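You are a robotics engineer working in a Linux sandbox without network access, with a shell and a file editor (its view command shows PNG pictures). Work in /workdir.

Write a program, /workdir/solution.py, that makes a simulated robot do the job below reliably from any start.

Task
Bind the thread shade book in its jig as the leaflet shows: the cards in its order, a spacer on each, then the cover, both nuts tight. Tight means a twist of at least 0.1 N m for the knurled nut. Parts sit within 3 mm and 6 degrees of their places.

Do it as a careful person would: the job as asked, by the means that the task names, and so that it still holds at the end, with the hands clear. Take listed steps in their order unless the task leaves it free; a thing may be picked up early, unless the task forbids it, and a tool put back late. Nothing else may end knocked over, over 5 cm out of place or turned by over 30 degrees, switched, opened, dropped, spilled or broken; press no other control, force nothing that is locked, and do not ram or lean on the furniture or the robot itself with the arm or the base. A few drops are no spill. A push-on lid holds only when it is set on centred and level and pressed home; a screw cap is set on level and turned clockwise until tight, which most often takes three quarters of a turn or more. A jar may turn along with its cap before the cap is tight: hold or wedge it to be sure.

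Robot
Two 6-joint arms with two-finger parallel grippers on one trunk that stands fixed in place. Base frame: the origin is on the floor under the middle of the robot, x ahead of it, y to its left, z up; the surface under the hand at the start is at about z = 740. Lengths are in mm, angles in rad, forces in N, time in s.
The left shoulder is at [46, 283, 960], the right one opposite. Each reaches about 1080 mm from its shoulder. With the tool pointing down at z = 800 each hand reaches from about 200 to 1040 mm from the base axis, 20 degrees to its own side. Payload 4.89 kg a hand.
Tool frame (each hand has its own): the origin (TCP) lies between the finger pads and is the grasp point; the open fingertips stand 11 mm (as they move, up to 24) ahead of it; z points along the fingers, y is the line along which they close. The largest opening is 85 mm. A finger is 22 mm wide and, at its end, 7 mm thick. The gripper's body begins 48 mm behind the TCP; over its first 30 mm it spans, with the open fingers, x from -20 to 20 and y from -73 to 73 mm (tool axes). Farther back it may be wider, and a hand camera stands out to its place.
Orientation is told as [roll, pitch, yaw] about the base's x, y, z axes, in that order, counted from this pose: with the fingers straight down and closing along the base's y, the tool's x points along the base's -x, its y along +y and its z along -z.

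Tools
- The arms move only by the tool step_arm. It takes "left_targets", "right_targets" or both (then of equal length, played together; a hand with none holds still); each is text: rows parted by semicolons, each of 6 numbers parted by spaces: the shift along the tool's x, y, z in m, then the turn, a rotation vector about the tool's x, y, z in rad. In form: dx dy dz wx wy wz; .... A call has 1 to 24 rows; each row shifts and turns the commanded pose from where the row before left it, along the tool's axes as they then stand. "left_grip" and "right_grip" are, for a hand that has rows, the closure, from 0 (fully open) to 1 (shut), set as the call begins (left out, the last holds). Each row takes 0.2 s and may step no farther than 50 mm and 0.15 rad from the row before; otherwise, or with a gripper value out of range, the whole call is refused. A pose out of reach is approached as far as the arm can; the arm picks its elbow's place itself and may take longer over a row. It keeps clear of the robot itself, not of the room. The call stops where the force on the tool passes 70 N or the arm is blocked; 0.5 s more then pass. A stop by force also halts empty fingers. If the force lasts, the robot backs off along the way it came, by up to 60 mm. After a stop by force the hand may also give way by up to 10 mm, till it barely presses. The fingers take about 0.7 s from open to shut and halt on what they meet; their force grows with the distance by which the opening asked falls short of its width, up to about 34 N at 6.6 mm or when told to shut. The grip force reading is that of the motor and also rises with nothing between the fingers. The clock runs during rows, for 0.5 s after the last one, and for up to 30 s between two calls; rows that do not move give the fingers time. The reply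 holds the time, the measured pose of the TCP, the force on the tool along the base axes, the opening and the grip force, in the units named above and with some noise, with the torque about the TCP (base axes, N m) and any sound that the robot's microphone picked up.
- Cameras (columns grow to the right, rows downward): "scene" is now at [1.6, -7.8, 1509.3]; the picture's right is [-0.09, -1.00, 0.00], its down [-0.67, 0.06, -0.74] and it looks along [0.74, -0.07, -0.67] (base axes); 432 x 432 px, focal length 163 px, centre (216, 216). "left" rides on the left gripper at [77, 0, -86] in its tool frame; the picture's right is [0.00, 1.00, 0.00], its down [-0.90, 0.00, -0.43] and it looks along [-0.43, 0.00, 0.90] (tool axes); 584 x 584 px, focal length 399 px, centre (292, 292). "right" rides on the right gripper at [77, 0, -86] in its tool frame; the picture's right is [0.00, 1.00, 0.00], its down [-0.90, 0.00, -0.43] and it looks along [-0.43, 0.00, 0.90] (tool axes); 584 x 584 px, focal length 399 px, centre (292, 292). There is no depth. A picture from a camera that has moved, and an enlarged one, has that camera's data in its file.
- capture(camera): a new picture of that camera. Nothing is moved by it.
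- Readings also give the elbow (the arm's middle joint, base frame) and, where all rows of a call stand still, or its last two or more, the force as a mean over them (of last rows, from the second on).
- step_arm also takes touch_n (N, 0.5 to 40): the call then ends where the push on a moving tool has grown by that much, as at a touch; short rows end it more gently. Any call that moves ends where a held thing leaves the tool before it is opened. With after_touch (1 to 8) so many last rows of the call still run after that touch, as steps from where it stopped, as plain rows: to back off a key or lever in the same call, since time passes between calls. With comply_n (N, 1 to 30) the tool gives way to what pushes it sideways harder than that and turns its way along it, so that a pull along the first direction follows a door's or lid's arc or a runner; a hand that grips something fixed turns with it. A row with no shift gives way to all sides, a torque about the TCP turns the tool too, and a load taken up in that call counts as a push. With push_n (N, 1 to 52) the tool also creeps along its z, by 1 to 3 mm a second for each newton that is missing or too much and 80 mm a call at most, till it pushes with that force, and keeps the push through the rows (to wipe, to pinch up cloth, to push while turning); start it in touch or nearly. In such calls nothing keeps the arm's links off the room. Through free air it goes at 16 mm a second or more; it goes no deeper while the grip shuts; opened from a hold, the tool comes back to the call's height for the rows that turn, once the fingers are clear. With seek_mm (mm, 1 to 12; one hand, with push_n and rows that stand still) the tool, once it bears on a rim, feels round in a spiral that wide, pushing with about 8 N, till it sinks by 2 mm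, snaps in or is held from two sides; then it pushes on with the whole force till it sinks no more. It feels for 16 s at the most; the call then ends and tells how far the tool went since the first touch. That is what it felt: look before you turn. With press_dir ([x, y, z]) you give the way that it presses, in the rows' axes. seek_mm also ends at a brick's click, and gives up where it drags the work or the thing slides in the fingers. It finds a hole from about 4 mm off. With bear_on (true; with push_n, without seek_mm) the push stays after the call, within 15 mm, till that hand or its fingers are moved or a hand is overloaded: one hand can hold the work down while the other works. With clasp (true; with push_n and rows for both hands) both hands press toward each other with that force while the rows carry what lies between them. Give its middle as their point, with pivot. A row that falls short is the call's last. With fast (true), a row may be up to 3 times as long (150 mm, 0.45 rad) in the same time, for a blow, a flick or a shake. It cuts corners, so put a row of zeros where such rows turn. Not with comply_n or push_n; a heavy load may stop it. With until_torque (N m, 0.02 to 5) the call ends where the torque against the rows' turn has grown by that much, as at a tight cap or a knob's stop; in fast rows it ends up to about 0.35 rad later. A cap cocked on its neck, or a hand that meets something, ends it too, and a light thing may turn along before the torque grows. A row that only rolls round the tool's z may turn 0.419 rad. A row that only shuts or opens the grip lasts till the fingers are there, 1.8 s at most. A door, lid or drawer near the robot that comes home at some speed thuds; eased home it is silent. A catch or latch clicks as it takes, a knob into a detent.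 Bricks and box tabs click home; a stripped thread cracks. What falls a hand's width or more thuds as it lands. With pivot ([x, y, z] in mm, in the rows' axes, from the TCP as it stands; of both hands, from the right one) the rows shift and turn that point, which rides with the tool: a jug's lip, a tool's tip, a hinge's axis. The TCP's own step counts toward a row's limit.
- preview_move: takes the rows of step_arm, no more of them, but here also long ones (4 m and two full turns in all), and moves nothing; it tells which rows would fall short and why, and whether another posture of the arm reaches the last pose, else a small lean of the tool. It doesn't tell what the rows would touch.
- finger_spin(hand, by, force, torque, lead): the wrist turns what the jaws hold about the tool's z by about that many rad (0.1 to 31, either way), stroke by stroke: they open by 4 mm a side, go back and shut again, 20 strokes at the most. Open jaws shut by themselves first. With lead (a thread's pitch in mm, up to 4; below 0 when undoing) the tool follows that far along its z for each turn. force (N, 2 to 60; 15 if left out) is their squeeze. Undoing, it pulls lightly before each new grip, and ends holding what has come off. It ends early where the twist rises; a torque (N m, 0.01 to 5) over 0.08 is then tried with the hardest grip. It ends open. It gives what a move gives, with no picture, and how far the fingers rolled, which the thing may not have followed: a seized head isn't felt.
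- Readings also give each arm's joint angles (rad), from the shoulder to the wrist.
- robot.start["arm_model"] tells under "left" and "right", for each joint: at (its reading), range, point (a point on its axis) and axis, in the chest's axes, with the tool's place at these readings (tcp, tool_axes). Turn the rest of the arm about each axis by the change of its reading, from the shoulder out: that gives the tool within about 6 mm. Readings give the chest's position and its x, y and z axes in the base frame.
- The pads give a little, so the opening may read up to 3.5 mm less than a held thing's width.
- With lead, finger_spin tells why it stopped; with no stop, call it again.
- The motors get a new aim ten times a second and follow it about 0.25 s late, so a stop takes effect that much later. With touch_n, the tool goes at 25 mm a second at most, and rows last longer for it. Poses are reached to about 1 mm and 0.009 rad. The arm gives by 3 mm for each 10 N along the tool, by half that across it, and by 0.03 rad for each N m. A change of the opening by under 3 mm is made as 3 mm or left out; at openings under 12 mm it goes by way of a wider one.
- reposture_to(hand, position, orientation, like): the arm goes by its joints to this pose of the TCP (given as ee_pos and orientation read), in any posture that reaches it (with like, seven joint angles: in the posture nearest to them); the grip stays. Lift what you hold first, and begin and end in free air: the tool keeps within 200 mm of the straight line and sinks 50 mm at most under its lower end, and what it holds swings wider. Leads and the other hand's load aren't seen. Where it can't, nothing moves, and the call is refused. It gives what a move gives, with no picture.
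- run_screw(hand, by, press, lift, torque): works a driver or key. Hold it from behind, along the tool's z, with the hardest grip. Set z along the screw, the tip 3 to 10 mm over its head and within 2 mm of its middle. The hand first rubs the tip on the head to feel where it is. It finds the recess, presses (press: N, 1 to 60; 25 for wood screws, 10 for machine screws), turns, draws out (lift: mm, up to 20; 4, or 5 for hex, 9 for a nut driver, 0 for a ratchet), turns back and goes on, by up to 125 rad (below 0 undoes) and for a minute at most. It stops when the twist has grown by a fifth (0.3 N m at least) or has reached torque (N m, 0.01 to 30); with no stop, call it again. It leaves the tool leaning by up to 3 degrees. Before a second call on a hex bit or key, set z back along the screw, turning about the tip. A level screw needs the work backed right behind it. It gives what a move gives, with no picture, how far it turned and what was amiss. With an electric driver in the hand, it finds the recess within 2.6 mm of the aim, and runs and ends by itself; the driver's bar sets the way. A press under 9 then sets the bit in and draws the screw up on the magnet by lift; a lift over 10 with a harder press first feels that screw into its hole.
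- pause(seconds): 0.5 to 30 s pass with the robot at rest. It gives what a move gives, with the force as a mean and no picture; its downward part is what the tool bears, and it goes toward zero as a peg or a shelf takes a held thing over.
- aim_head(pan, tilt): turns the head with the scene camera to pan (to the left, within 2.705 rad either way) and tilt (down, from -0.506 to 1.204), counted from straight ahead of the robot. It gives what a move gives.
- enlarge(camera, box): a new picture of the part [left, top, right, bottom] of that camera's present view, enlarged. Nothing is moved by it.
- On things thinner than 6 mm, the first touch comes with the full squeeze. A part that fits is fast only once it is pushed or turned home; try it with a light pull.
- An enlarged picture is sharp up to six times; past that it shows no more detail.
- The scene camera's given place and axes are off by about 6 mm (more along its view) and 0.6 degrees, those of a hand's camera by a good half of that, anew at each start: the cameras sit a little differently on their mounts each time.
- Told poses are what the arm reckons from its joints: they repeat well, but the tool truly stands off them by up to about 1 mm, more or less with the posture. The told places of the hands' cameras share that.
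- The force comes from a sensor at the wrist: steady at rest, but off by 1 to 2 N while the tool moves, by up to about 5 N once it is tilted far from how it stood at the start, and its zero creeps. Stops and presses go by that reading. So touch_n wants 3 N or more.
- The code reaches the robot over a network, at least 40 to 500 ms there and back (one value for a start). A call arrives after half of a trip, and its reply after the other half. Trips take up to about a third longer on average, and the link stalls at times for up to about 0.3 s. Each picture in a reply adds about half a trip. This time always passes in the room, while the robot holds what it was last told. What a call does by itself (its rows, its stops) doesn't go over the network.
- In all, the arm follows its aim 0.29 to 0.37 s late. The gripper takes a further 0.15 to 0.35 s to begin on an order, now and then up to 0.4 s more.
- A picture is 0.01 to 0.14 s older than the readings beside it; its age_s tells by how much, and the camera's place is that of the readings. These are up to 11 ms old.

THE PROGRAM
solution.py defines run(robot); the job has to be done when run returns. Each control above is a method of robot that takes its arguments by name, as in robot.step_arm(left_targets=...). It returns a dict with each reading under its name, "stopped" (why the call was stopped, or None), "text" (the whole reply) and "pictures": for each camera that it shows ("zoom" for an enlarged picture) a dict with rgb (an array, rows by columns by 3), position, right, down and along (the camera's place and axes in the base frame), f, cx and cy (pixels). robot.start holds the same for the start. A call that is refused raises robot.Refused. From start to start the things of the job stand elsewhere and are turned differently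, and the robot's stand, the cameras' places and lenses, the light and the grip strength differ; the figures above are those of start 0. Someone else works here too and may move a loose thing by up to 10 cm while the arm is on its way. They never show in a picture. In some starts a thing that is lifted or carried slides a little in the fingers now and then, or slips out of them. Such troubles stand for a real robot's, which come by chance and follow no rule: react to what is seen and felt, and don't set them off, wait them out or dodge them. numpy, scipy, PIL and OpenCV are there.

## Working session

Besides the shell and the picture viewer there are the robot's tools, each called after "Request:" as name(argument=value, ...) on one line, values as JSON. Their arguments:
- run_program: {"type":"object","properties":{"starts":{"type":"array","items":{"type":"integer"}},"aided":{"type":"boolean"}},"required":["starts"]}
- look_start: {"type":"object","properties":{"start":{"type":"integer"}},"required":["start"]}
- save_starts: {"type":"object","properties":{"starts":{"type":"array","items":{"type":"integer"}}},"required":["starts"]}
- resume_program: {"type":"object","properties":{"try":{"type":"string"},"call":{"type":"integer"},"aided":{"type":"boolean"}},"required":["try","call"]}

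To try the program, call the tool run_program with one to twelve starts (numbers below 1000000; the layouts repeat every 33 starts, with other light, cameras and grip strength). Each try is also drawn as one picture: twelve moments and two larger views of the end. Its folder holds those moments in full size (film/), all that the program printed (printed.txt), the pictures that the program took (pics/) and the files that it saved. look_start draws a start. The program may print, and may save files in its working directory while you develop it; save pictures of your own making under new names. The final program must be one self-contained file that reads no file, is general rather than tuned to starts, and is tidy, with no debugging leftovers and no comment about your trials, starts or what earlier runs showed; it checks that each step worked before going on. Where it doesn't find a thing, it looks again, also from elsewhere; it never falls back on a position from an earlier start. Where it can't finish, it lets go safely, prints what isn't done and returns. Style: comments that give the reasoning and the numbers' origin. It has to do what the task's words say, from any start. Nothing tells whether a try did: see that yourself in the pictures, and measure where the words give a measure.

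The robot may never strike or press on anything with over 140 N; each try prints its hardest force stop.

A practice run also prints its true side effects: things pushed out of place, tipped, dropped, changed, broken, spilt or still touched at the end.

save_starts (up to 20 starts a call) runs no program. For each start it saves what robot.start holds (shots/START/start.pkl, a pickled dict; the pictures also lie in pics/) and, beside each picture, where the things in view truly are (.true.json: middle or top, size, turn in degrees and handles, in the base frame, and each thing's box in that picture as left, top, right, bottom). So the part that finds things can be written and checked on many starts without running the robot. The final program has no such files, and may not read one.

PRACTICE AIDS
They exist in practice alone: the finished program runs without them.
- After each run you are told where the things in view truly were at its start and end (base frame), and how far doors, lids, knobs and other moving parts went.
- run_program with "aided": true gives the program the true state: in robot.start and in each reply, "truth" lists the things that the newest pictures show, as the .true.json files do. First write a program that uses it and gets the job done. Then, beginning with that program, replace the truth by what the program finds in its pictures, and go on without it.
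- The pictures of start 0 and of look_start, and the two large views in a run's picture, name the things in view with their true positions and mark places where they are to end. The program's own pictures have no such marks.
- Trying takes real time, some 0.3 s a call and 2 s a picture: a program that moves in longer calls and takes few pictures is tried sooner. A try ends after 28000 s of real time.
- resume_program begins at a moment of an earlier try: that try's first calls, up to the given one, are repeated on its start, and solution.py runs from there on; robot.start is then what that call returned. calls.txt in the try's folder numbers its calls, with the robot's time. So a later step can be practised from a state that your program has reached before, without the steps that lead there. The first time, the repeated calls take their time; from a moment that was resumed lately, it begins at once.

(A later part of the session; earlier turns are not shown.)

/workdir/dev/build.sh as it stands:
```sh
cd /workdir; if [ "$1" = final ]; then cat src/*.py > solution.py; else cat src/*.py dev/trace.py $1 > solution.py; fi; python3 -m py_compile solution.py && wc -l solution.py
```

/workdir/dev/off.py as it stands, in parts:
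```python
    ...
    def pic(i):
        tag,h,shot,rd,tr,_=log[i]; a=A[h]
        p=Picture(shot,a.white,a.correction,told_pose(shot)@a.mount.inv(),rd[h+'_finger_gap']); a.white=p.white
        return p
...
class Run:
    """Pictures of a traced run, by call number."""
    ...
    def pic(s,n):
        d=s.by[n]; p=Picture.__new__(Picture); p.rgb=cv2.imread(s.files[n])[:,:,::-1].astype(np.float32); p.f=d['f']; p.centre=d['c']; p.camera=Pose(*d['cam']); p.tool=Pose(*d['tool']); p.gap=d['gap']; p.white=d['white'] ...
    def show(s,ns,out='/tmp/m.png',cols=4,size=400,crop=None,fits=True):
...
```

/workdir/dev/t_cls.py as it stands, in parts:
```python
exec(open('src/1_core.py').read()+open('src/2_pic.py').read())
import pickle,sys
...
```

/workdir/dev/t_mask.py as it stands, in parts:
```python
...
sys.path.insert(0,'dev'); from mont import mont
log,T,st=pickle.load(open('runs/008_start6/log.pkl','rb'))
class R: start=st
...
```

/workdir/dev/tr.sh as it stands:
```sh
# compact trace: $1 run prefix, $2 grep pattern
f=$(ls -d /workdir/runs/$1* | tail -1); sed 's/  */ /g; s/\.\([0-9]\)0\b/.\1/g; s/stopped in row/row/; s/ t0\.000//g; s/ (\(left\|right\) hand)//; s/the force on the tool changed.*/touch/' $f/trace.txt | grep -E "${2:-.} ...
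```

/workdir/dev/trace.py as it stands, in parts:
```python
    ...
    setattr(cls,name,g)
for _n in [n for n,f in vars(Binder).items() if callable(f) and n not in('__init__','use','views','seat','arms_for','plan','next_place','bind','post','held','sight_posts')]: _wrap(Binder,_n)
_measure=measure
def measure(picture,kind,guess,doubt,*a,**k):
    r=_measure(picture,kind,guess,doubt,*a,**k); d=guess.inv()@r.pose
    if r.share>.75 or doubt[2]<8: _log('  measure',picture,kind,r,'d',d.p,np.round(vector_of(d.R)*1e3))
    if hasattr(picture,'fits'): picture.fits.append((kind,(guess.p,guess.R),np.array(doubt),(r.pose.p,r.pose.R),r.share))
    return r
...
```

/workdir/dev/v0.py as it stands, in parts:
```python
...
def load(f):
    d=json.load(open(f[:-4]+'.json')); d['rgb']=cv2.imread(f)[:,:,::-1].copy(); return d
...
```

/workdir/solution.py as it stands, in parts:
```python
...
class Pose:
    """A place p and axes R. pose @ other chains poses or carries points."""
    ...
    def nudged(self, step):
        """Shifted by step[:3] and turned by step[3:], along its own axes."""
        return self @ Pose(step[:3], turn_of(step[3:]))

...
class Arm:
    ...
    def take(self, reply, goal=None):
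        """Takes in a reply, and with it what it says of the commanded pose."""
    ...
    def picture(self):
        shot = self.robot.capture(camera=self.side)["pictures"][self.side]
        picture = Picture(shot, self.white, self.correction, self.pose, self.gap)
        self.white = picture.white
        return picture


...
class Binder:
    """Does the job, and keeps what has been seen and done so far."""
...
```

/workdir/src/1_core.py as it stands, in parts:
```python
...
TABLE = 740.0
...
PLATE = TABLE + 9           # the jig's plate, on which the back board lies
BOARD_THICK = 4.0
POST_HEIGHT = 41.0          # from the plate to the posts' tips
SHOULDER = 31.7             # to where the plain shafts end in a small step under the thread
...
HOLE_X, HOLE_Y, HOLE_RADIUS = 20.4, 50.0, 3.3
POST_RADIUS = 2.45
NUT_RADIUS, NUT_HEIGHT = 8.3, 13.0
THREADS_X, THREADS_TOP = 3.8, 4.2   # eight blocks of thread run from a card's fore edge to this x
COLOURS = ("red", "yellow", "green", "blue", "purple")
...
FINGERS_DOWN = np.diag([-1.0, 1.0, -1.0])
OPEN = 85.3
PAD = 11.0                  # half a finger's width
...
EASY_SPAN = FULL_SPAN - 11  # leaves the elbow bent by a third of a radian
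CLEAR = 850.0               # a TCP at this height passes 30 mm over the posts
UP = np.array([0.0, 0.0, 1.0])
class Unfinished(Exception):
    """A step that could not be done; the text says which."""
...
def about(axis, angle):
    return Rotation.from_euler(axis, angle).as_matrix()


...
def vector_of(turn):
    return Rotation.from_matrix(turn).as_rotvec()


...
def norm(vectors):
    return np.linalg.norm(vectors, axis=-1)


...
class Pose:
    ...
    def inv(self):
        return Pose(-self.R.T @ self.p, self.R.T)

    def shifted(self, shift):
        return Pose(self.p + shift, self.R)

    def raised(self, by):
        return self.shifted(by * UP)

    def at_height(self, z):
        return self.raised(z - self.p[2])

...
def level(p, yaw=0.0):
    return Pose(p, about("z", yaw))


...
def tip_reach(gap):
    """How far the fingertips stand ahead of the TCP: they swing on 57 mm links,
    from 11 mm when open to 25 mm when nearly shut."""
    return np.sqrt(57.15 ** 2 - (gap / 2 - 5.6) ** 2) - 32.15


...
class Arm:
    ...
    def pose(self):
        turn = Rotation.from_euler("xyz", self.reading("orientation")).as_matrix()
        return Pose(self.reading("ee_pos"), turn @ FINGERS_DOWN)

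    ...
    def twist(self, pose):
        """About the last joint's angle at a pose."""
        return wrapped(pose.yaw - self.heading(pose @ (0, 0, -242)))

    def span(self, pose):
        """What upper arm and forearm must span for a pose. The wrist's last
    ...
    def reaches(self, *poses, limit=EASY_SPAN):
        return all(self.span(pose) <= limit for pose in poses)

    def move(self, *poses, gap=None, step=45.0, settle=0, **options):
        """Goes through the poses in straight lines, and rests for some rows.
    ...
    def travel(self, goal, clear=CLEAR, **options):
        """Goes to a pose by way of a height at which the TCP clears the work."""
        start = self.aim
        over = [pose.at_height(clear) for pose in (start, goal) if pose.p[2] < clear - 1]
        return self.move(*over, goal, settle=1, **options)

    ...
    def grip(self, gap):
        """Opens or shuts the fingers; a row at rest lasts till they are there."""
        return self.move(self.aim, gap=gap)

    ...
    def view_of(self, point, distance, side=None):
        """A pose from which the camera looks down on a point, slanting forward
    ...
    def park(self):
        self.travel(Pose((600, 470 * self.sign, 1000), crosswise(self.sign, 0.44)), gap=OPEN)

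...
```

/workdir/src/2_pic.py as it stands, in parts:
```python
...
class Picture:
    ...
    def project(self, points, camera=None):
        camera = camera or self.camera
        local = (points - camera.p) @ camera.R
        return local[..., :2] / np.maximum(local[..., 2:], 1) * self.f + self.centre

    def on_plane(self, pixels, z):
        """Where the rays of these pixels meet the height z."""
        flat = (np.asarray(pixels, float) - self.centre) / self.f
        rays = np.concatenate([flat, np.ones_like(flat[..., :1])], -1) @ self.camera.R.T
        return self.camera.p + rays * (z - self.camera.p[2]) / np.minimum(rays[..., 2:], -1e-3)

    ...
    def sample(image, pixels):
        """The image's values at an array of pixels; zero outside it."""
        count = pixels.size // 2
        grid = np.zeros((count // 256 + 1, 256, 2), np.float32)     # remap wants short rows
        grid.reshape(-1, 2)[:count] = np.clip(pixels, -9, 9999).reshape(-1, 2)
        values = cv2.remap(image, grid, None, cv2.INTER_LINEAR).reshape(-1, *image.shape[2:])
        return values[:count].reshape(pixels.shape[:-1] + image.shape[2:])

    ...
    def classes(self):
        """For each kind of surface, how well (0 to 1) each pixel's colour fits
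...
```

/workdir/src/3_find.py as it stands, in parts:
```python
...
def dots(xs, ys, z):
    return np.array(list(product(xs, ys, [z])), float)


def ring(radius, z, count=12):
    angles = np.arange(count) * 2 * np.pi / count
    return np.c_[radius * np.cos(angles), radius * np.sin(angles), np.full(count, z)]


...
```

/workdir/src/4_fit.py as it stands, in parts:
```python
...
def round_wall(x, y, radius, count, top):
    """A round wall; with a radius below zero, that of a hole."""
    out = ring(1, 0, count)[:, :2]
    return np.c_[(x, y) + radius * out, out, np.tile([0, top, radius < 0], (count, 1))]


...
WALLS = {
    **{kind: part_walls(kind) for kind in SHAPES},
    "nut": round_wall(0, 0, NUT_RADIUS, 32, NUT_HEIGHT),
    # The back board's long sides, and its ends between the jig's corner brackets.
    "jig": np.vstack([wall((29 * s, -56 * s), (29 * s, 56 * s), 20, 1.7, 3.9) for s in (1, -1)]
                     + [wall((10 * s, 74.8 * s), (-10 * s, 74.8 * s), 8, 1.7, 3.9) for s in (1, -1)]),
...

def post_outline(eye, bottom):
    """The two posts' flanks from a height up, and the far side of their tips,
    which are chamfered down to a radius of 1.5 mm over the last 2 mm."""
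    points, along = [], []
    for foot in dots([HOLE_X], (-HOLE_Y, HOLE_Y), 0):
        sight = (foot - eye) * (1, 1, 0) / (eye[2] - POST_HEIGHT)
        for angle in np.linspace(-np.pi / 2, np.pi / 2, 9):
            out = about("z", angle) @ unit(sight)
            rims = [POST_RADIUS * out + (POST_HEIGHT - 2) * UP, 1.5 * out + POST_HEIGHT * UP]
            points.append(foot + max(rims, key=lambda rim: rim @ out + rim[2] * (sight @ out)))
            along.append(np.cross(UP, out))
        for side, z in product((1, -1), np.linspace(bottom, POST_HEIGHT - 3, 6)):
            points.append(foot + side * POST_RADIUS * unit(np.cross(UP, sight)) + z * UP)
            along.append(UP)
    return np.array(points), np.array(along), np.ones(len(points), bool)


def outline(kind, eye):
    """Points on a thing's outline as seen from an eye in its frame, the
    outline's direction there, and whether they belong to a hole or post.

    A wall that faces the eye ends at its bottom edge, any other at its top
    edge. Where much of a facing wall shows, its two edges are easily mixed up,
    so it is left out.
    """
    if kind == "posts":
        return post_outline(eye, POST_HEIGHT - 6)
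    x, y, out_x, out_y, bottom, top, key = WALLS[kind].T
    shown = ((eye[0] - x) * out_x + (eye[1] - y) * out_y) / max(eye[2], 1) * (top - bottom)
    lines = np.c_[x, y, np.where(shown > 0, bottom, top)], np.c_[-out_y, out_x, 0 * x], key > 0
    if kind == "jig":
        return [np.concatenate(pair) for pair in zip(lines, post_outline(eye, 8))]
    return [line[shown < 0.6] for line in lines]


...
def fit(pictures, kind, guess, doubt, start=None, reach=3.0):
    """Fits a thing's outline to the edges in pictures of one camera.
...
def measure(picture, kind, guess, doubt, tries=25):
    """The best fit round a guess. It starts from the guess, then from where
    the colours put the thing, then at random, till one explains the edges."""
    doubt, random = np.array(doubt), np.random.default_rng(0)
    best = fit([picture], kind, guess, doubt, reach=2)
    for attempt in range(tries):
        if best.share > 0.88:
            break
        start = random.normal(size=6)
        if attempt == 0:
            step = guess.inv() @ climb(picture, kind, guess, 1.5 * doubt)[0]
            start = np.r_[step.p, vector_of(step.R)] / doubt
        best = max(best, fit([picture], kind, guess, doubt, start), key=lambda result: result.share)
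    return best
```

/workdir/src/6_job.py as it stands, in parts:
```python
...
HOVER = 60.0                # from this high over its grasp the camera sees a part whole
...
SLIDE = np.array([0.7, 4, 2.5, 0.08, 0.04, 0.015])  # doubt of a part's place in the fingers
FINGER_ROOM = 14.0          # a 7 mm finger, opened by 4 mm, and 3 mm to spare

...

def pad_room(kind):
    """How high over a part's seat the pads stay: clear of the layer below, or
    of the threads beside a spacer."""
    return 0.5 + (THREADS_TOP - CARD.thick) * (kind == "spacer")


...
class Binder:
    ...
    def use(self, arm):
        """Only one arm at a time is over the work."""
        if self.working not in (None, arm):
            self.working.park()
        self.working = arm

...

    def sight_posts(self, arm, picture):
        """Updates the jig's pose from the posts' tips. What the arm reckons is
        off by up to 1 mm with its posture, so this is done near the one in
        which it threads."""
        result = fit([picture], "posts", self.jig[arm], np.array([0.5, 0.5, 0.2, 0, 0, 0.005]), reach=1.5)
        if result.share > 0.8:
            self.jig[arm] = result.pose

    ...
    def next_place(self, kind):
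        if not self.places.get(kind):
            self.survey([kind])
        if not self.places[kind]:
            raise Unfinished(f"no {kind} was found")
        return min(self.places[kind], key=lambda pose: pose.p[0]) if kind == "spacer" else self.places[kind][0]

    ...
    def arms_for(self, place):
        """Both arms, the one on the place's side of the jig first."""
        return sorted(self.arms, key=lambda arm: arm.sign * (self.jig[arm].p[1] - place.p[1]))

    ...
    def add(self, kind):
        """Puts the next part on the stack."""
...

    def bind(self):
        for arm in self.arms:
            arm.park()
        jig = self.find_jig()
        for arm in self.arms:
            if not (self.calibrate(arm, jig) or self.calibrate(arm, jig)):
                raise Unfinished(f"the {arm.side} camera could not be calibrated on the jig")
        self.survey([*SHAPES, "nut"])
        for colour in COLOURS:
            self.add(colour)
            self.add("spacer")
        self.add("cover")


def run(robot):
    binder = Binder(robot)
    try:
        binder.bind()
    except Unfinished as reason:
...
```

View /tmp/m.png

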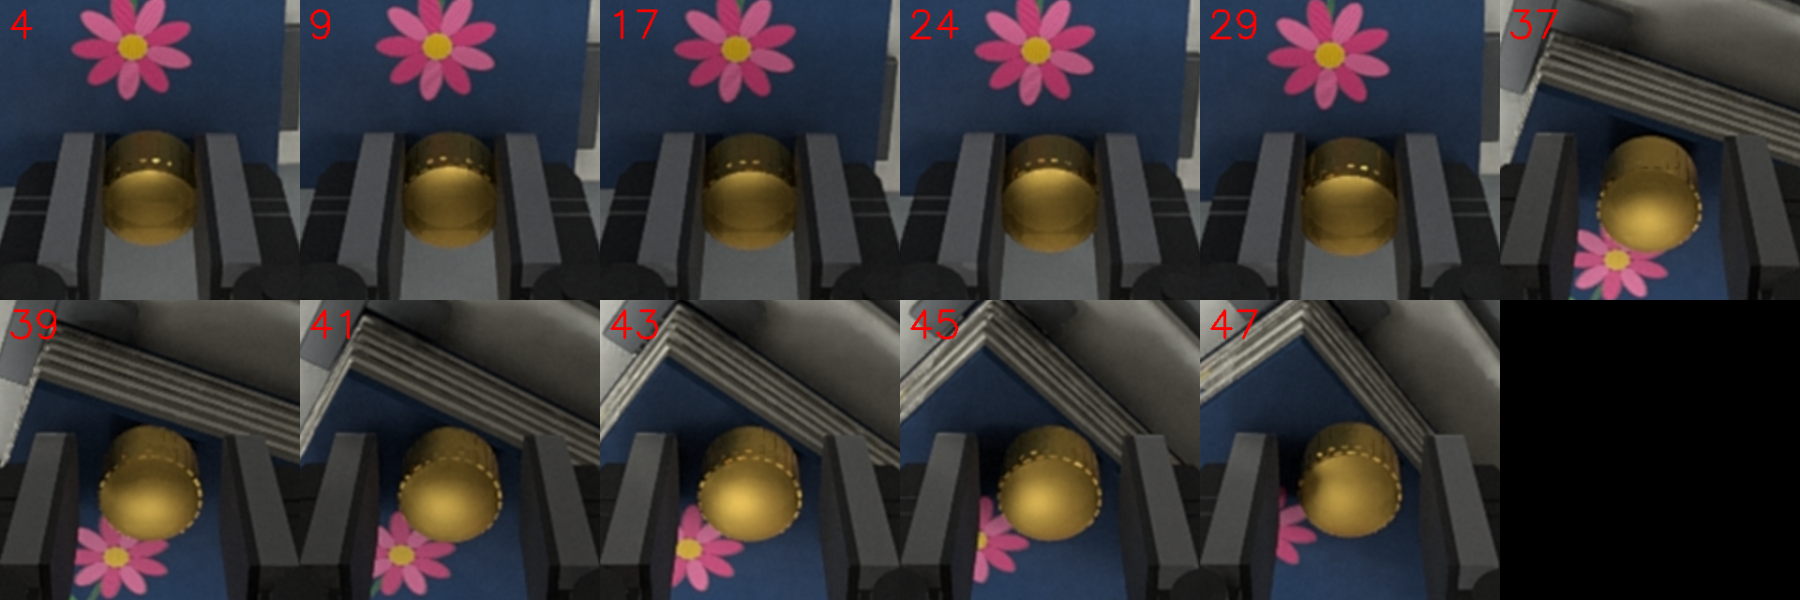

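```bash
cd /workdir && for d in runs/008* runs/012* runs/014* runs/015*; do echo $d $(stat -c %y $d/solution.py | cut -c12-19) $(ls -t $d/pics/* | tail -1 | xargs stat -c %y | cut -c12-19) $(stat -c %y $d/film.png | cut -c12-19) $(tail -1 $d/calls.txt); done; cat > dev/x_nut3.py <<'E'

def _run(robot):
    b=Binder(robot); a=b.arms[0]
    a.correction=Pose().nudged(np.array([-0.962403, 2.463359, -3.135428, -0.008349, 0.00441, -0.00983])); a.white=np.array([113.14,117.5,117.83],np.float32)
    for by,tq in ((12,.15),(1,.2),(1,.3),(1,.45),(1,.7)):
        r=robot.finger_spin(hand='left',by=by,lead=0.8,torque=tq); a.take(r,None); a.picture()
E
sh dev/build.sh dev/x_nut3.py
```

```text
runs/008_start1 09:20:46 00:00:00 00:00:00 90 164.7 s step_arm
runs/008_start11 09:20:46 00:00:00 00:00:00 90 183.8 s step_arm
runs/008_start25 09:20:46 00:00:00 00:00:00 90 166.4 s step_arm
runs/008_start5 09:21:30 00:00:00 00:00:00 90 157.2 s step_arm
runs/008_start6 09:21:31 00:00:00 00:00:00 90 146.3 s step_arm
runs/008_start7 09:20:45 00:00:00 00:00:00 90 169.7 s step_arm
runs/012_start6 10:07:26 00:00:00 00:00:00 228 374.4 s step_arm
runs/014_start6 10:27:17 00:00:00 00:00:00 254 578.1 s capture
runs/015_start6 10:35:07 00:00:00 00:00:00 289 706.3 s capture
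1073 solution.py
```

Request:
resume_program(try="015_start6", call=289)

```text
start 6: the program ran to its end; ended at 784 s after 12 calls; force stops 0; side effects: none; picture: runs/016_start6/film.png
truly, at the start (base frame, mm): red shade card middle [849.0, -102.0, 761.0], turned -88.0 degrees; spine spacer middle [683.0, -350.0, 760.0], turned -76.0 degrees; yellow shade card middle [938.0, 325.0, 761.0], turned -93.0 degrees; spine spacer middle [731.0, -338.0, 760.0], turned -76.0 degrees; green shade card middle [754.0, -104.0, 761.0], turned -88.0 degrees; spine spacer middle [780.0, -327.0, 760.0], turned -76.0 degrees; blue shade card middle [748.0, 336.0, 761.0], turned -93.0 degrees; spine spacer middle [828.0, -315.0, 760.0], turned -76.0 degrees; purple shade card middle [944.0, -99.0, 761.0], turned -88.0 degrees; spine spacer middle [877.0, -303.0, 760.0], turned -76.0 degrees; stitched cover middle [843.0, 330.0, 761.0], turned -93.0 degrees; knurled nut middle [740.0, 213.0, 746.0], turned -93.0 degrees; spacer rest middle [780.0, -327.0, 749.0], turned -76.0 degrees; left card rest middle [843.0, 330.0, 749.0], turned -93.0 degrees; back board middle [811.0, 80.0, 770.0], turned -90.0 degrees; right card rest middle [849.0, -102.0, 749.0], turned -88.0 degrees
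truly, at the end (base frame, mm): red shade card middle [811.0, 79.0, 755.0], turned -91.0 degrees; spine spacer middle [831.0, 79.0, 756.0], turned -90.0 degrees; yellow shade card middle [811.0, 79.0, 760.0], turned -90.0 degrees; spine spacer middle [831.0, 79.0, 761.0], turned -90.0 degrees; green shade card middle [811.0, 79.0, 765.0], turned -91.0 degrees; spine spacer middle [831.0, 80.0, 766.0], turned -90.0 degrees; blue shade card middle [811.0, 80.0, 770.0], turned -90.0 degrees; spine spacer middle [831.0, 79.0, 771.0], turned -90.0 degrees; purple shade card middle [811.0, 79.0, 775.0], turned -90.0 degrees; spine spacer middle [831.0, 79.0, 776.0], turned -91.0 degrees; stitched cover middle [810.0, 79.0, 780.0], turned -91.0 degrees; knurled nut middle [832.0, 129.0, 788.0], turned -27.0 degrees; knurled nut middle [740.0, 213.0, 746.0], turned -93.0 degrees; back board middle [811.0, 79.0, 769.0], turned -90.0 degrees; left card rest middle [843.0, 330.0, 749.0], turned -93.0 degrees; right card rest middle [849.0, -102.0, 749.0], turned -88.0 degrees
```

```bash
cd /workdir; sh dev/tr.sh 016 . 330
```

```text
[1 720] finger_spin l (830.9,128.8,809.2) F (0.0,0.6,0.3) gap 25.6 STOP the twist at the wrist rose to the torque asked for
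[1 720] {hand:left by:12 lead:0.8 torque:0.15} (fingers rolled: 0.017,strokes: 2,stopped: the twist at the wrist rose to the torque asked for)
[3 742] finger_spin l (831.1,128.8,809.0) F (-0.1,0.2,-0.1) gap 25.6 STOP the twist at the wrist rose to the torque asked for
[3 742] {hand:left by:1 lead:0.8 torque:0.2} (fingers rolled: 0.768,strokes: 2,stopped: the twist at the wrist rose to the torque asked for)
[5 756] finger_spin l (831.1,129.0,809.1) F (0.4,0.6,0.2) gap 25.9 
[5 756] {hand:left by:1 lead:0.8 torque:0.3} (fingers rolled: 0.995,strokes: 1)
[7 770] finger_spin l (831.0,129.0,809.0) F (-0.1,0.5,-0.2) gap 25.9 
[7 770] {hand:left by:1 lead:0.8 torque:0.45} (fingers rolled: 0.995,strokes: 1)
[9 784] finger_spin l (831.1,129.1,809.1) F (0.5,0.2,-0.2) gap 25.9 
[9 784] {hand:left by:1 lead:0.8 torque:0.7} (fingers rolled: 0.995,strokes: 1)
[10 784] end
```

```bash
cd /workdir && python3 - <<'E'
exec(open('dev/off.py').read())
R=Run('014');R2=Run('015')
for rad,h in product((8.0,8.15,8.3),(11.5,12,12.5)):
    WALLS['nut']=round_wall(0,0,rad,32,h); out=[]
    for r,n,g in [(R,2,(892,88,740)),(R,8,(892,88,740)),(R,24,(831.3,129,781.5)),(R,26,(831.3,129,781.5)),(R2,43,(831.3,129,781.5)),(R2,47,(831.3,129,781.5))]:
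        f=fit([r.pic(n)],'nut',Pose(g),np.array([2,2,.05,.001,.001,.001]),reach=2); out.append(f'{f.pose.p[0]:.1f},{f.pose.p[1]:.1f} {f.share:.2f}')
    print(rad,h,' | '.join(out))
L=pickle.load(open('dev/layouts.pkl','rb')); print(type(L), list(L.items())[0] if isinstance(L,dict) else L[0])
E
```

```text
8.0 11.5 892.5,88.0 0.79 | 892.3,87.9 0.78 | 832.0,129.0 0.83 | 831.7,128.8 0.72 | 831.2,129.2 0.72 | 830.6,129.0 0.89
8.0 12 892.2,87.8 0.84 | 891.9,88.1 0.72 | 831.6,128.8 0.83 | 831.3,128.6 0.72 | 831.3,129.5 0.61 | 830.8,129.3 0.89
8.0 12.5 892.0,87.8 0.89 | 891.5,88.0 0.72 | 831.3,128.6 0.83 | 831.0,128.6 0.78 | 831.6,129.8 0.67 | 831.0,129.6 0.89
8.15 11.5 892.3,87.9 0.84 | 892.1,88.0 0.78 | 831.8,128.9 0.89 | 831.4,129.0 0.72 | 831.1,129.4 0.72 | 830.6,129.2 0.89
8.15 12 892.0,87.9 0.79 | 891.7,88.0 0.78 | 831.5,128.7 0.89 | 831.1,128.9 0.72 | 831.4,129.6 0.72 | 830.8,129.5 0.89
8.15 12.5 891.8,87.9 0.84 | 891.4,88.0 0.78 | 831.2,128.5 0.89 | 830.7,128.7 0.72 | 831.6,130.0 0.78 | 831.1,129.8 0.89
8.3 11.5 892.1,87.9 0.84 | 891.9,88.0 0.89 | 831.6,129.0 0.83 | 831.3,128.9 0.83 | 831.1,129.6 0.83 | 830.7,129.3 0.89
8.3 12 891.9,88.0 0.89 | 891.5,87.9 0.89 | 831.3,128.9 0.78 | 830.9,128.7 0.83 | 831.4,129.8 0.83 | 830.9,129.6 0.94
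8.3 12.5 891.6,88.0 0.95 | 891.2,87.9 0.89 | 830.9,128.7 0.83 | 830.6,128.6 0.83 | 831.7,130.1 0.89 | 831.3,129.9 0.94
<class 'dict'> (0, [{'name': 'red shade card', 'centre': [811.0, -89.0, 761.0], 'size': [150.0, 58.0, 5.0], 'yaw': -87.0, 'tilt': 0, 'foot_top_z': [759.0, 764.0], 'box': [204, 216, 227, 224]}, {'name': 'spine spacer', 'centre': [788.0, -362.0, 760.0], 'size': [150.0, 17.0, 3.0], 'yaw': -76.0, 'tilt': 0, 'foot_top_z': [759.0, 762.0], 'box': [245, 216, 266, 223]}, {'name': 'yellow shade card', 'centre': [987.0, 310.0, 761.0], 'size': [150.0, 58.0, 5.0], 'yaw': -80.0, 'tilt': 0, 'foot_top_z': [759.0, 764.0], 'box': [148, 203, 170, 211]}, {'name': 'spine spacer', 'centre': [836.0, -349.0, 760.0], 'size': [150.0, 17.0, 3.0], 'yaw': -76.0, 'tilt': 0, 'foot_top_z': [759.0, 762.0], 'box': [242, 211, 262, 218]}, {'name': 'green shade card', 'centre': [716.0, -94.0, 761.0], 'size': [150.0, 58.0, 5.0], 'yaw': -87.0, 'tilt': 0, 'foot_top_z': [759.0, 764.0], 'box': [205, 225, 230, 235]}, {'name': 'spine spacer', 'centre': [885.0, -337.0, 760.0], 'size': [150.0, 17.0, 3.0], 'yaw': -76.0, 'tilt': 0, 'foot_top_z': [759.0, 762.0], 'box': [239, 207, 258, 213]}, {'name': 'blue shade card', 'centre': [800.0, 278.0, 761.0], 'size': [150.0, 58.0, 5.0], 'yaw': -80.0, 'tilt': 0, 'foot_top_z': [759.0, 764.0], 'box': [147, 220, 171, 230]}, {'name': 'spine spacer', 'centre': [933.0, -324.0, 760.0], 'size': [150.0, 17.0, 3.0], 'yaw': -76.0, 'tilt': 0, 'foot_top_z': [759.0, 762.0], 'box': [236, 204, 254, 209]}, {'name': 'purple shade card', 'centre': [906.0, -84.0, 761.0], 'size': [150.0, 58.0, 5.0], 'yaw': -87.0, 'tilt': 0, 'foot_top_z': [759.0, 764.0], 'box': [202, 207, 224, 214]}, {'name': 'spine spacer', 'centre': [982.0, -312.0, 760.0], 'size': [150.0, 17.0, 3.0], 'yaw': -76.0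, 'tilt': 0, 'foot_top_z': [759.0, 762.0], 'box': [233, 200, 251, 205]}, {'name': 'stitched cover', 'centre': [893.0, 294.0, 761.0], 'size': [150.0, 58.0, 4.0], 'yaw': -80.0, 'tilt': 0, 'foot_top_z': [759.0, 763.0], 'box': [148, 211, 170, 220]}, {'name': 'knurled nut', 'centre': [959.0, 461.0, 746.0], 'size': [17.0, 17.0, 13.0], 'yaw': -82.0, 'tilt': 0, 'foot_top_z': [740.0, 753.0]}, {'name': 'knurled nut', 'centre': [901.0, 171.0, 746.0], 'size': [17.0, 17.0, 13.0], 'yaw': -98.0, 'tilt': 0, 'foot_top_z': [740.0, 753.0]}, {'name': 'spacer rest', 'centre': [885.0, -337.0, 749.0], 'size': [90.0, 260.0, 19.0], 'yaw': -76.0, 'tilt': 0, 'foot_top_z': [740.0, 759.0], 'box': [236, 200, 263, 226]}, {'name': 'right card rest', 'centre': [811.0, -89.0, 749.0], 'size': [130.0, 280.0, 19.0], 'yaw': -87.0, 'tilt': 0, 'foot_top_z': [740.0, 759.0], 'box': [204, 206, 229, 238]}, {'name': 'back board', 'centre': [811.0, 80.0, 770.0], 'size': [150.0, 58.0, 41.0], 'yaw': -90.0, 'tilt': 0, 'foot_top_z': [749.0, 790.0], 'box': [179, 215, 201, 226]}])
```

```bash
cd /workdir && python3 - <<'E'
import re
def sub(f,a,b,n=1):
    s=open(f).read(); assert a in s,(f,a); open(f,'w').write(s.replace(a,b,n))
sub('src/1_core.py',"NUT_RADIUS, NUT_HEIGHT = 8.3, 13.0\n","""NUT_RADIUS, NUT_HEIGHT = 8.35, 12.0     # up to the chamfer of its closed top
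NUT_ENTRY = 3.2             # a nut sinks this far onto a post before the thread takes it
PITCH = 0.8                 # of an M5 thread
TIGHT = 0.16                # N m: the 0.1 asked for, with room for the wrist sensor's error
""")
sub('src/4_fit.py','''def post_outline(eye, bottom):
    """The two posts' flanks from a height up, and the far side of their tips,
    which are chamfered down to a radius of 1.5 mm over the last 2 mm."""
    points, along = [], []
    for foot in dots([HOLE_X], (-HOLE_Y, HOLE_Y), 0):''','''def post_outline(eye, bottom, ends=(-1, 1)):
    """The posts' flanks from a height up, and the far side of their tips,
    which are chamfered down to a radius of 1.5 mm over the last 2 mm."""
    points, along = [], []
    for foot in dots([HOLE_X], HOLE_Y * np.array(ends), 0):''')
sub('src/4_fit.py','''    if kind == "posts":
        return post_outline(eye, POST_HEIGHT - 6)
''','''    if kind in TIPS:
        return post_outline(eye, POST_HEIGHT - 6, TIPS[kind])
''')
sub('src/4_fit.py','''

def post_outline(''','''TIPS = {"posts": (-1, 1), "right post": (-1,), "left post": (1,)}      # the signs of their y


def post_outline(''')
sub('src/6_job.py','''FINGER_ROOM = 14.0 ''','''# A nut's grasps: the lean, and how far off the pads' middle the nut sits. An
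# offset clears a wall beside the nut, or brings it to the pads' low corner.
NUT_GRASPS = ((0, 0), (0, 4), (0, -4), (0.2, 2.5), (0.38, 4.5), (0.55, 6), (0.65, 6.5))
FINGER_ROOM = 14.0 ''')
sub('src/6_job.py','''def pad_room(kind):''','''def nut_grasp(lean=0, offset=0):
    """The tool's pose in a nut's frame, with the camera on the high side and
    the pads' low corners 2.5 mm over the nut's underside."""
    axes = about("y", lean) @ FINGERS_DOWN
    tips = np.array([-offset, 0, 2.5 + PAD * np.sin(lean)])
    return Pose(tips - axes[:, 2] * tip_reach(2 * NUT_RADIUS), axes)


def crowding(picture, jig, nut, points):
    """The share of some points round a nut under which the table isn't bare."""
    points = points * (1, 1, 0) + nut.p[2] * UP
    pixels = picture.project(points)
    covered = picture.sample((1 - picture.classes["table"]) * picture.free, pixels)
    # The nut's own image is no obstacle; the jig's plate is almost table-grey.
    own = picture.on_plane(picture.project(nut @ (np.linspace(0, NUT_HEIGHT, 5)[:, None] * UP)), nut.p[2])
    covered[norm(points[:, None] - own).min(1) < NUT_RADIUS + 2.5] = 0
    if nut.p[2] < PLATE - 3:
        covered[(abs(jig.inv() @ points)[:, :2] < PLATE_HALF).all(1)] = 1
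    return covered.mean()


def pad_room(kind):''')
sub('src/1_core.py',"BOARD_THICK = 4.0\n","PLATE_HALF = (49.0, 99.0)\nBOARD_THICK = 4.0\n")
sub('src/6_job.py','''    def sight_posts(self, arm, picture):''','''    def sight_posts(self, arm, picture, which="posts"):''')
sub('src/6_job.py','''fit([picture], "posts", self.jig[arm]''','''fit([picture], which, self.jig[arm]''')
sub('src/6_job.py','''    def bind(self):''','''    # -- Nuts --

    def tip(self, arm, post):
        """A nut's pose on a post's tip, turned so that the hand stands as it
        does with the cards."""
        return self.jig[arm] @ level((HOLE_X, TIPS[post][0] * HOLE_Y, POST_HEIGHT), arm.sign * np.pi / 2)

    def plan_nut(self, picture, place, post):
        """The arm, the nut's frame and the grasp that reach both nut and post
        and leave the fingers the most room."""
        options = []
        for arm, (lean, offset) in product(self.arms, NUT_GRASPS):
            grasp = nut_grasp(lean, offset)
            if not arm.reaches((self.tip(arm, post) @ grasp).at_height(CLEAR)):
                continue
            # Fingers, as far up as a rest is high; then the gripper's body and the camera.
            fingers = dots(np.linspace(-13, 13 + 16 * np.tan(lean), 8) - offset, (-24, -18, -12, 12, 18, 24), 0)
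            hand = grasp @ np.r_[dots((-30, 30), (-75, -40, 40, 75), -60), dots((70, 100), (-25, 25), -86)]
            for yaw in np.radians(np.arange(0, 360, 10)):
                nut = level(place.p, self.jig[arm].yaw + yaw)
                if arm.reaches(nut @ grasp, (nut @ grasp).at_height(CLEAR)):
                    cost = (30 * crowding(picture, self.jig[arm], nut, nut @ fingers)
                            + 0.15 * crowding(picture, self.jig[arm], nut, nut @ hand)
                            + lean + 0.02 * abs(offset) + 0.05 * (arm is not self.working)
                            + 0.01 * abs(arm.twist(nut @ grasp) - arm.sign * np.pi / 2))
                    options.append((cost, arm, nut, grasp))
        if not options:
            raise Unfinished("a nut is out of reach")
        return min(options, key=lambda option: option[0])[1:]

    def pick_nut(self, post):
        """Takes the next nut. Returns the arm and the nut's pose in its tool
        frame, or None."""
        place = self.next_place("nut")
        self.places["nut"].remove(place)
        arm = self.arms_for(place)[0]
        self.use(arm)
        arm.travel(arm.view_of(place.p, 220), gap=OPEN)
        picture = arm.picture()
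        found = measure(picture, "nut", place, np.array([3, 3, 0.2, 0, 0, 0]), 6)
        if found.share < 0.6:
            return None
        arm, nut, grasp = self.plan_nut(picture, found.pose, post)
        self.use(arm)
        arm.travel((nut @ grasp).raised(22), gap=2 * NUT_RADIUS + 8)
        if not arm.move(nut @ grasp, step=6, touch_n=5):
            arm.grip(0)
            if abs(arm.gap - 2 * NUT_RADIUS) < 2:
                hold = arm.pose.inv() @ nut
                return arm, hold.shifted((0, -hold.p[1], 0))
            arm.grip(2 * NUT_RADIUS + 8)
        arm.move(arm.aim.raised(HOVER))
        return None

    def set_nut(self, arm, hold, post):
        """Sets the held nut on a post. False if it is lost on the way."""
        over = self.tip(arm, post).raised(24) @ hold.inv()      # the tip shows under the nut
        if arm.travel(over, step=30) or arm.gap < NUT_RADIUS:
            return False
        picture = arm.picture()
        self.sight_posts(arm, picture, post)
        hold = arm.pose.inv() @ measure(picture, "nut", arm.pose @ hold, np.array([1.5, 0.2, 0.4, 0, 0, 0]), 6).pose
        over = self.tip(arm, post).raised(2.5) @ hold.inv()
        if arm.place(over, 0.25):
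            return False
        arm.move(arm.aim.raised(-NUT_ENTRY - 4), step=1.5, touch_n=4)
        # A small circle under a light push takes it off the tip's chamfer.
        start = over.at_height(arm.aim.p[2])
        circle = np.r_[ring(0.8, 0, 8), ring(0.8, 0, 8), [(0, 0, 0)]] - np.outer(np.linspace(0.3, 1.5, 17), UP)
        arm.move(*(start.shifted(shift) for shift in circle), touch_n=10)
        return arm.gap > NUT_RADIUS

    def nut_height(self, arm, post, expected):
        """How high over the cover a nut stands on a post; None if none shows there."""
        cover = self.jig[arm].p[2] + self.height
        found = measure(arm.picture(), "nut", self.tip(arm, post).at_height(cover + expected),
                        np.array([0.5, 0.5, 2, 0, 0, 0]), 6)
        on_post = norm((found.pose.p - self.tip(arm, post).p)[:2]) < 2
        return found.pose.p[2] - cover if found.share > 0.6 and on_post else None

    def tighten(self, post, height):
        """Spins down the nut that stands this high over the cover. True once
        it lies on the cover and bears the twist."""
        def grip_at(arm, height):
            return self.tip(arm, post).at_height(self.jig[arm].p[2] + self.height + height) @ nut_grasp()

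        arm = min(self.arms, key=lambda arm: arm.span(grip_at(arm, 25)) - 15 * (arm is self.working))
        self.use(arm)
        arm.travel(grip_at(arm, height + 18), clear=CLEAR - 15, gap=2 * NUT_RADIUS + 8)
        if self.nut_height(arm, post, height) is None or arm.move(grip_at(arm, height), step=6, touch_n=5):
            arm.move(arm.aim.raised(25))
            return False
        left = 2 * np.pi * (height / PITCH + 2)     # the turns it should take, and two more
        for _ in range(8):
            # Weak fingers slip before the full twist; then a little over 0.1 N m must do.
            reply = self.robot.finger_spin(hand=arm.side, by=float(np.clip(left, 3, 31)), lead=PITCH,
                                           torque=TIGHT if left > 0 else 0.12)
            arm.take(reply)
            left -= reply["fingers rolled"]
            height = max(height - reply["fingers rolled"] * PITCH / (2 * np.pi), 0)
            tight = "torque asked for" in (reply["stopped"] or "")
            if tight:
                break
            # The hand drifts a little with each stroke.
            arm.place(Pose(grip_at(arm, height).p, about("z", arm.pose.yaw) @ FINGERS_DOWN))
        arm.move(arm.aim.raised(18), step=9)
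        height = self.nut_height(arm, post, height)
        return tight and height is not None and height < 2.5

    def fasten(self, post):
        """Puts a nut on a post and tightens it."""
        for _ in range(6):
            taken = self.pick_nut(post)
            if taken is not None:
                arm, hold = taken
                on_post = self.set_nut(arm, hold, post)
                arm.grip(2 * NUT_RADIUS + 8)
                arm.move(arm.aim.raised(20), step=10)
                if on_post and self.tighten(post, POST_HEIGHT - NUT_ENTRY - self.height):
                    return
            self.places["nut"] = []
        raise Unfinished(f"no nut could be tightened on the {post}")

    def bind(self):''')
sub('src/6_job.py','''        self.add("cover")
''','''        self.add("cover")
        for post in ("left post", "right post"):
            self.fasten(post)
        # The second nut presses the stack down further, which may ease the first.
        if not self.tighten("left post", 0):
            raise Unfinished("the left nut is not tight")
''')
sub('dev/trace.py',"'post','held'","'tip','held'")
E
cat > dev/x_nut4.py <<'E'

def _run(robot):
    b=Binder(robot); L,Rr=b.arms
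    L.correction=Pose().nudged(np.array([-0.962403, 2.463359, -3.135428, -0.008349, 0.00441, -0.00983])); L.white=np.array([113.14,117.5,117.83],np.float32)
    Rr.correction=Pose().nudged(np.array([-2.891275, 2.101504, 3.686544, -0.002287, -0.005281, 0.003137])); Rr.white=np.array([107.9,119.3,125.1],np.float32)
    b.jig={L:level((811.0,78.9,749.3),0.006),Rr:level((811.3,79.8,750.1),-0.003)}; b.working=L; b.height=33
    b.places={'nut':[Pose((892.5,87.3,TABLE)),Pose((740.6,213.9,TABLE))]}
    for post in ("left post", "right post"): b.fasten(post)
    print(b.tighten("left post",0))
    for a in b.arms: a.park()
E
sh dev/build.sh dev/x_nut4.py; python3 - <<'E'
import os; os.chdir('/workdir')
exec(open('dev/off.py').read())
log,T,st=pickle.load(open('runs/008_start6/log.pkl','rb'))
class Rb: start=st
Ls=pickle.load(open('dev/layouts.pkl','rb'))
crowding=lambda *a:0
for k,items in sorted(Ls.items()):
    b=Binder(Rb); J=[i for i in items if i['name']=='back board']
    if not J: continue
    for a in b.arms: b.jig[a]=level((*J[0]['centre'][:2],PLATE))
    b.height=33; out=[]
    for i in items:
        if i['name']=='knurled nut':
            for post in('left post','right post'):
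                try: a,n,g=b.plan_nut(None,Pose((*i['centre'][:2],TABLE)),post); out.append(f"{a.side[0]}{np.pi-g.tilt:.2f}")
                except Unfinished: out.append('NONE'+str(i['centre']))
    sp=[min(a.span(b.tip(a,p).raised(15)@nut_grasp()) for a in b.arms) for p in('left post','right post')]
    print(k,J[0]['centre'][:2],*out,np.round(sp))
E
```

```text
1234 solution.py
0 [811.0, 80.0] l0.00 l0.00 l0.00 l0.00 [722. 762.]
1 [861.0, 30.0] l0.00 r0.20 l0.00 r0.20 [787. 812.]
2 [861.0, 80.0] l0.00 l0.20 l0.00 l0.20 [769. 807.]
3 [811.0, 130.0] l0.00 l0.00 l0.00 l0.00 [706. 741.]
5 [811.0, 80.0] l0.00 l0.00 l0.00 l0.00 [722. 762.]
6 [811.0, 80.0] l0.00 l0.00 l0.00 l0.00 [722. 762.]
7 [811.0, -20.0] l0.00 l0.20 [762. 745.]
8 [861.0, 130.0] l0.20 l0.20 l0.00 l0.00 [754. 787.]
10 [811.0, 30.0] [741. 767.]
11 [811.0, 180.0] l0.00 l0.00 [693. 722.]
13 [811.0, 130.0] l0.00 l0.00 l0.00 l0.00 [706. 741.]
15 [811.0, -20.0] l0.55 l0.55 l0.00 l0.20 [762. 745.]
16 [811.0, 80.0] l0.00 l0.00 l0.20 l0.20 [722. 762.]
19 [811.0, 80.0] l0.00 l0.00 [722. 762.]
20 [811.0, 130.0] l0.20 l0.20 l0.00 l0.00 [706. 741.]
21 [861.0, 80.0] l0.65 l0.65 l0.00 l0.20 [769. 807.]
22 [811.0, -20.0] l0.00 l0.20 l0.00 l0.20 [762. 745.]
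23 [811.0, 180.0] l0.00 l0.00 [693. 722.]
24 [811.0, 30.0] l0.00 l0.00 l0.00 l0.00 [741. 767.]
25 [861.0, 130.0] l0.00 l0.00 l0.00 l0.00 [754. 787.]
26 [811.0, 80.0] l0.00 l0.00 [722. 762.]
27 [811.0, 80.0] l0.00 l0.00 l0.00 l0.00 [722. 762.]
28 [811.0, 130.0] l0.00 l0.00 l0.00 l0.00 [706. 741.]
29 [811.0, 80.0] [722. 762.]
30 [811.0, 180.0] l0.00 l0.00 l0.38 l0.38 [693. 722.]
32 [861.0, 80.0] l0.00 l0.20 l0.00 l0.20 [769. 807.]
```

```bash
cd /workdir && cat > dev/ed.py <<'E'
def sub(f,a,b,n=1):
    f=f if '/' in f else [g for g in __import__('glob').glob('src/*.py') if g.startswith('src/'+f)][0]
    s=open(f).read(); assert a in s,(f,a); assert n!=1 or s.count(a)==1,('many',a); open(f,'w').write(s.replace(a,b))
def between(f,a,b,new):
    """Replaces from the start of a up to (not including) b."""
    f=[g for g in __import__('glob').glob('src/*.py') if g.startswith('src/'+f)][0]
    s=open(f).read(); i=s.index(a); j=s.index(b,i+1) if b else len(s); open(f,'w').write(s[:i]+new+s[j:])
E
python3 - <<'E'
exec(open('dev/ed.py').read())
sub('6','''    def plan_nut(self''','''    def tool_at_tip(self, arm, post, hold):
        """The tool's pose that brings a held nut onto a post's tip, turned
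        further where only then it leans the way the arm must reach."""
        poses = [self.tip(arm, post) @ level((0, 0, 0), arm.sign * turn) @ hold.inv() for turn in (0, 0.4, 0.8)]
        return min(poses, key=lambda pose: max(arm.span(pose.at_height(CLEAR)), EASY_SPAN))

    def plan_nut(self''')
sub('6','''            if not arm.reaches((self.tip(arm, post) @ grasp).at_height(CLEAR)):''','''            if not arm.reaches(self.tool_at_tip(arm, post, grasp.inv()).at_height(CLEAR)):''')
sub('6','''        over = self.tip(arm, post).raised(24) @ hold.inv()      # the tip shows under the nut''','''        over = self.tool_at_tip(arm, post, hold).raised(24)     # the tip shows under the nut''')
sub('6','''        over = self.tip(arm, post).raised(2.5) @ hold.inv()''','''        over = over.shifted(self.tip(arm, post).p - (over @ hold).p).raised(2.5)''')
sub('dev/trace.py',"'tip','held'","'tip','tool_at_tip','held'")
E
sh dev/build.sh dev/x_nut4.py
```

```text
1240 solution.py
```

Request:
resume_program(try="012_start6", call=226)

```text
start 6: the program crashed; ended at 564 s after 33 calls; force stops 0; side effects: none; picture: runs/017_start6/film.png
truly, at the start (base frame, mm): red shade card middle [849.0, -102.0, 761.0], turned -88.0 degrees; spine spacer middle [683.0, -350.0, 760.0], turned -76.0 degrees; yellow shade card middle [938.0, 325.0, 761.0], turned -93.0 degrees; spine spacer middle [731.0, -338.0, 760.0], turned -76.0 degrees; green shade card middle [754.0, -104.0, 761.0], turned -88.0 degrees; spine spacer middle [780.0, -327.0, 760.0], turned -76.0 degrees; blue shade card middle [748.0, 336.0, 761.0], turned -93.0 degrees; spine spacer middle [828.0, -315.0, 760.0], turned -76.0 degrees; purple shade card middle [944.0, -99.0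, 761.0], turned -88.0 degrees; spine spacer middle [877.0, -303.0, 760.0], turned -76.0 degrees; stitched cover middle [843.0, 330.0, 761.0], turned -93.0 degrees; knurled nut middle [740.0, 213.0, 746.0], turned -93.0 degrees; spacer rest middle [780.0, -327.0, 749.0], turned -76.0 degrees; left card rest middle [843.0, 330.0, 749.0], turned -93.0 degrees; back board middle [811.0, 80.0, 770.0], turned -90.0 degrees; right card rest middle [849.0, -102.0, 749.0], turned -88.0 degrees
truly, at the end (base frame, mm): red shade card middle [812.0, 80.0, 755.0], turned -90.0 degrees; spine spacer middle [832.0, 79.0, 756.0], turned -90.0 degrees; yellow shade card middle [811.0, 80.0, 760.0], turned -90.0 degrees; spine spacer middle [832.0, 80.0, 761.0], turned -90.0 degrees; green shade card middle [811.0, 79.0, 765.0], turned -90.0 degrees; spine spacer middle [832.0, 80.0, 766.0], turned -89.0 degrees; blue shade card middle [811.0, 80.0, 770.0], turned -90.0 degrees; spine spacer middle [831.0, 80.0, 771.0], turned -90.0 degrees; purple shade card middle [812.0, 79.0, 775.0], turned -90.0 degrees; spine spacer middle [831.0, 79.0, 776.0], turned -90.0 degrees; stitched cover middle [811.0, 79.0, 780.0], turned -90.0 degrees; knurled nut middle [832.0, 130.0, 788.0], turned 99.0 degrees; knurled nut middle [740.0, 213.0, 746.0], turned -93.0 degrees; back board middle [811.0, 80.0, 769.0], turned -90.0 degrees; left card rest middle [843.0, 330.0, 749.0], turned -93.0 degrees; right card rest middle [849.0, -102.0, 749.0], turned -88.0 degrees
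>
  File "solution.py", line 1229, in run
    try: _run(_Robot(robot))
         ~~~~^^^^^^^^^^^^^^^
  File "solution.py", line 1238, in _run
    for post in ("left post", "right post"): b.fasten(post)
                                             ~~~~~~~~^^^^^^
  File "solution.py", line 1191, in g
    _log('>',name,*a); r=f(self,*a,**k); _log('<',name,r,*([self.places] if name=='survey' else [self.jig,a[0].correction.p] if name=='calibrate' else [])); return r
                         ~^^^^^^^^^^^^^
  File "solution.py", line 1140, in fasten
    if on_post and self.tighten(post, POST_HEIGHT - NUT_ENTRY - self.height):
                   ~~~~~~~~~~~~^^^^^^^^^^^^^^^^^^^^^^^^^^^^^^^^^^^^^^^^^^^^^
  File "solution.py", line 1191, in g
    _log('>',name,*a); r=f(self,*a,**k); _log('<',name,r,*([self.places] if name=='survey' else [self.jig,a[0].correction.p] if name=='calibrate' else [])); return r
                         ~^^^^^^^^^^^^^
  File "solution.py", line 1128, in tighten
    height = self.nut_height(arm, post, height)
  File "solution.py", line 1191, in g
    _log('>',name,*a); r=f(self,*a,**k); _log('<',name,r,*([self.places] if name=='survey' else [self.jig,a[0].correction.p] if name=='calibrate' else [])); return r
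                         ~^^^^^^^^^^^^^
  File "solution.py", line 1097, in nut_height
    found = measure(arm.picture(), "nut", self.tip(arm, post).at_height(cover + expected),
                    np.array([0.5, 0.5, 2, 0, 0, 0]), 6)
  File "solution.py", line 1196, in measure
    r=_measure(picture,kind,guess,doubt,*a,**k); d=guess.inv()@r.pose
  File "solution.py", line 654, in measure
    best = max(best, fit([picture], kind, guess, doubt, start), key=lambda result: result.share)
                     ~~~^^^^^^^^^^^^^^^^^^^^^^^^^^^^^^^^^^^^^^
  File "solution.py", line 630, in fit
    edge, normal, found = find_edges(seen, pose @ points, along @ pose.R.T, reach)
                          ~~~~~~~~~~^^^^^^^^^^^^^^^^^^^^^^^^^^^^^^^^^^^^^^^^^^^^^^
  File "solution.py", line 584, in find_edges
    offsets = np.arange(-reach.max() - 3, reach.max() + 3, 0.5)
                         ~~~~~~~~~^^
    return umr_maximum(a, axis, None, out, keepdims, initial, where)
ValueError: zero-size array to reduction operation maximum which has no identity
```

```bash
cd /workdir; sh dev/tr.sh 017 . 200
```

```text
[0 0] > fasten left post
[0 0] > pick_nut left post
[2 372] measure pic2 nut <892.0,88.0,740.4 y-0.000> sh 0.97 d [-0.5 0.7 0.4] [0. 0. 0.]
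[2 372] > plan_nut pic2 <892.0,88.0,740.4 y-0.000> left post
[2 372] < plan_nut (L,<892.0,88.0,740.4 y2.449>,<0.0,0.0,27.4 y-0.000 t3.142>)
[4 378] step_arm l (892.1,87.6,767.5) F (-0.2,0.1,0.4) gap 24.3 
[5 379] step_arm l (892.1,87.6,767.4) F (-0.5,0.2,0.3) gap 16.8 
[5 379] < pick_nut (L,<-0.3,0.0,27.0 y-0.004 t3.139>)
[5 379] > set_nut L <-0.3,0.0,27.0 y-0.004 t3.139> left post
[7 382] measure pic7 nut <831.9,128.0,815.0 y1.578 t0.004> sh 1.0 d [-0.7 -0.1 -0. ] [0. 0. 0.]
[12 389] step_arm l (832.2,129.7,814.1) F (-0.6,0.4,0.4) gap 16.8 STOP row 5: touch
[13 393] step_arm l (831.8,129.6,814.0) F (-0.2,0.6,4.6) gap 16.8 
[13 393] < set_nut True
[15 397] > tighten left post 4.8
[16 398] > nut_height L left post 4.8
[17 398] measure pic17 nut <831.8,127.9,788.9 y1.573> sh 1.0 d [-1.2 0.3 1.7] [0. 0. 0.]
[17 398] < nut_height 6.55
[18 400] step_arm l (832.4,129.3,815.5) F (-0.4,0.7,-0.1) gap 24.8 
[19 466] finger_spin l (832.1,131.0,813.0) F (-0.2,0.5,-0.5) gap 25.9 
[19 466] {hand:left by:31.0 lead:0.8 torque:0.16} (fingers rolled: 20.071,strokes: 7)
[24 532] finger_spin l (831.8,129.7,810.9) F (0.1,0.1,-0.5) gap 25.9 
[24 532] {hand:left by:30.19 lead:0.8 torque:0.16} (fingers rolled: 15.708,strokes: 6)
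[29 563] finger_spin l (831.9,130.3,810.1) F (0.2,-0.1,-0.5) gap 26.9 STOP the twist at the wrist rose to the torque asked for
[29 563] {hand:left by:14.49 lead:0.8 torque:0.16} (fingers rolled: 2.531,strokes: 3,stopped: the twist at the wrist rose to the torque asked for)
[30 564] > nut_height L left post 0
[31 564] end
```

```bash
cd /workdir && python3 - <<'E'
exec(open('dev/ed.py').read())
sub('4',"vector_of(step.R)] / doubt","vector_of(step.R)] / np.maximum(doubt, 1e-6)")
exec(open('dev/off.py').read())
R=Run('017'); print(list(R.by))
p=R.pic(31); g=Pose((832,129.5,782.3)); f=measure(p,'nut',g,np.array([.5,.5,2,0,0,0]),6); print(f.pose.p,f.share)
R.by[31]['fits']=[('nut',0,0,(f.pose.p,f.pose.R),f.share)]
R.show(list(R.by),cols=4,size=440,crop=(212,220,372,380))
E
```

```text
[2, 7, 17, 31]
[831.76 131.03 783.44] 0.8888888888888888
```

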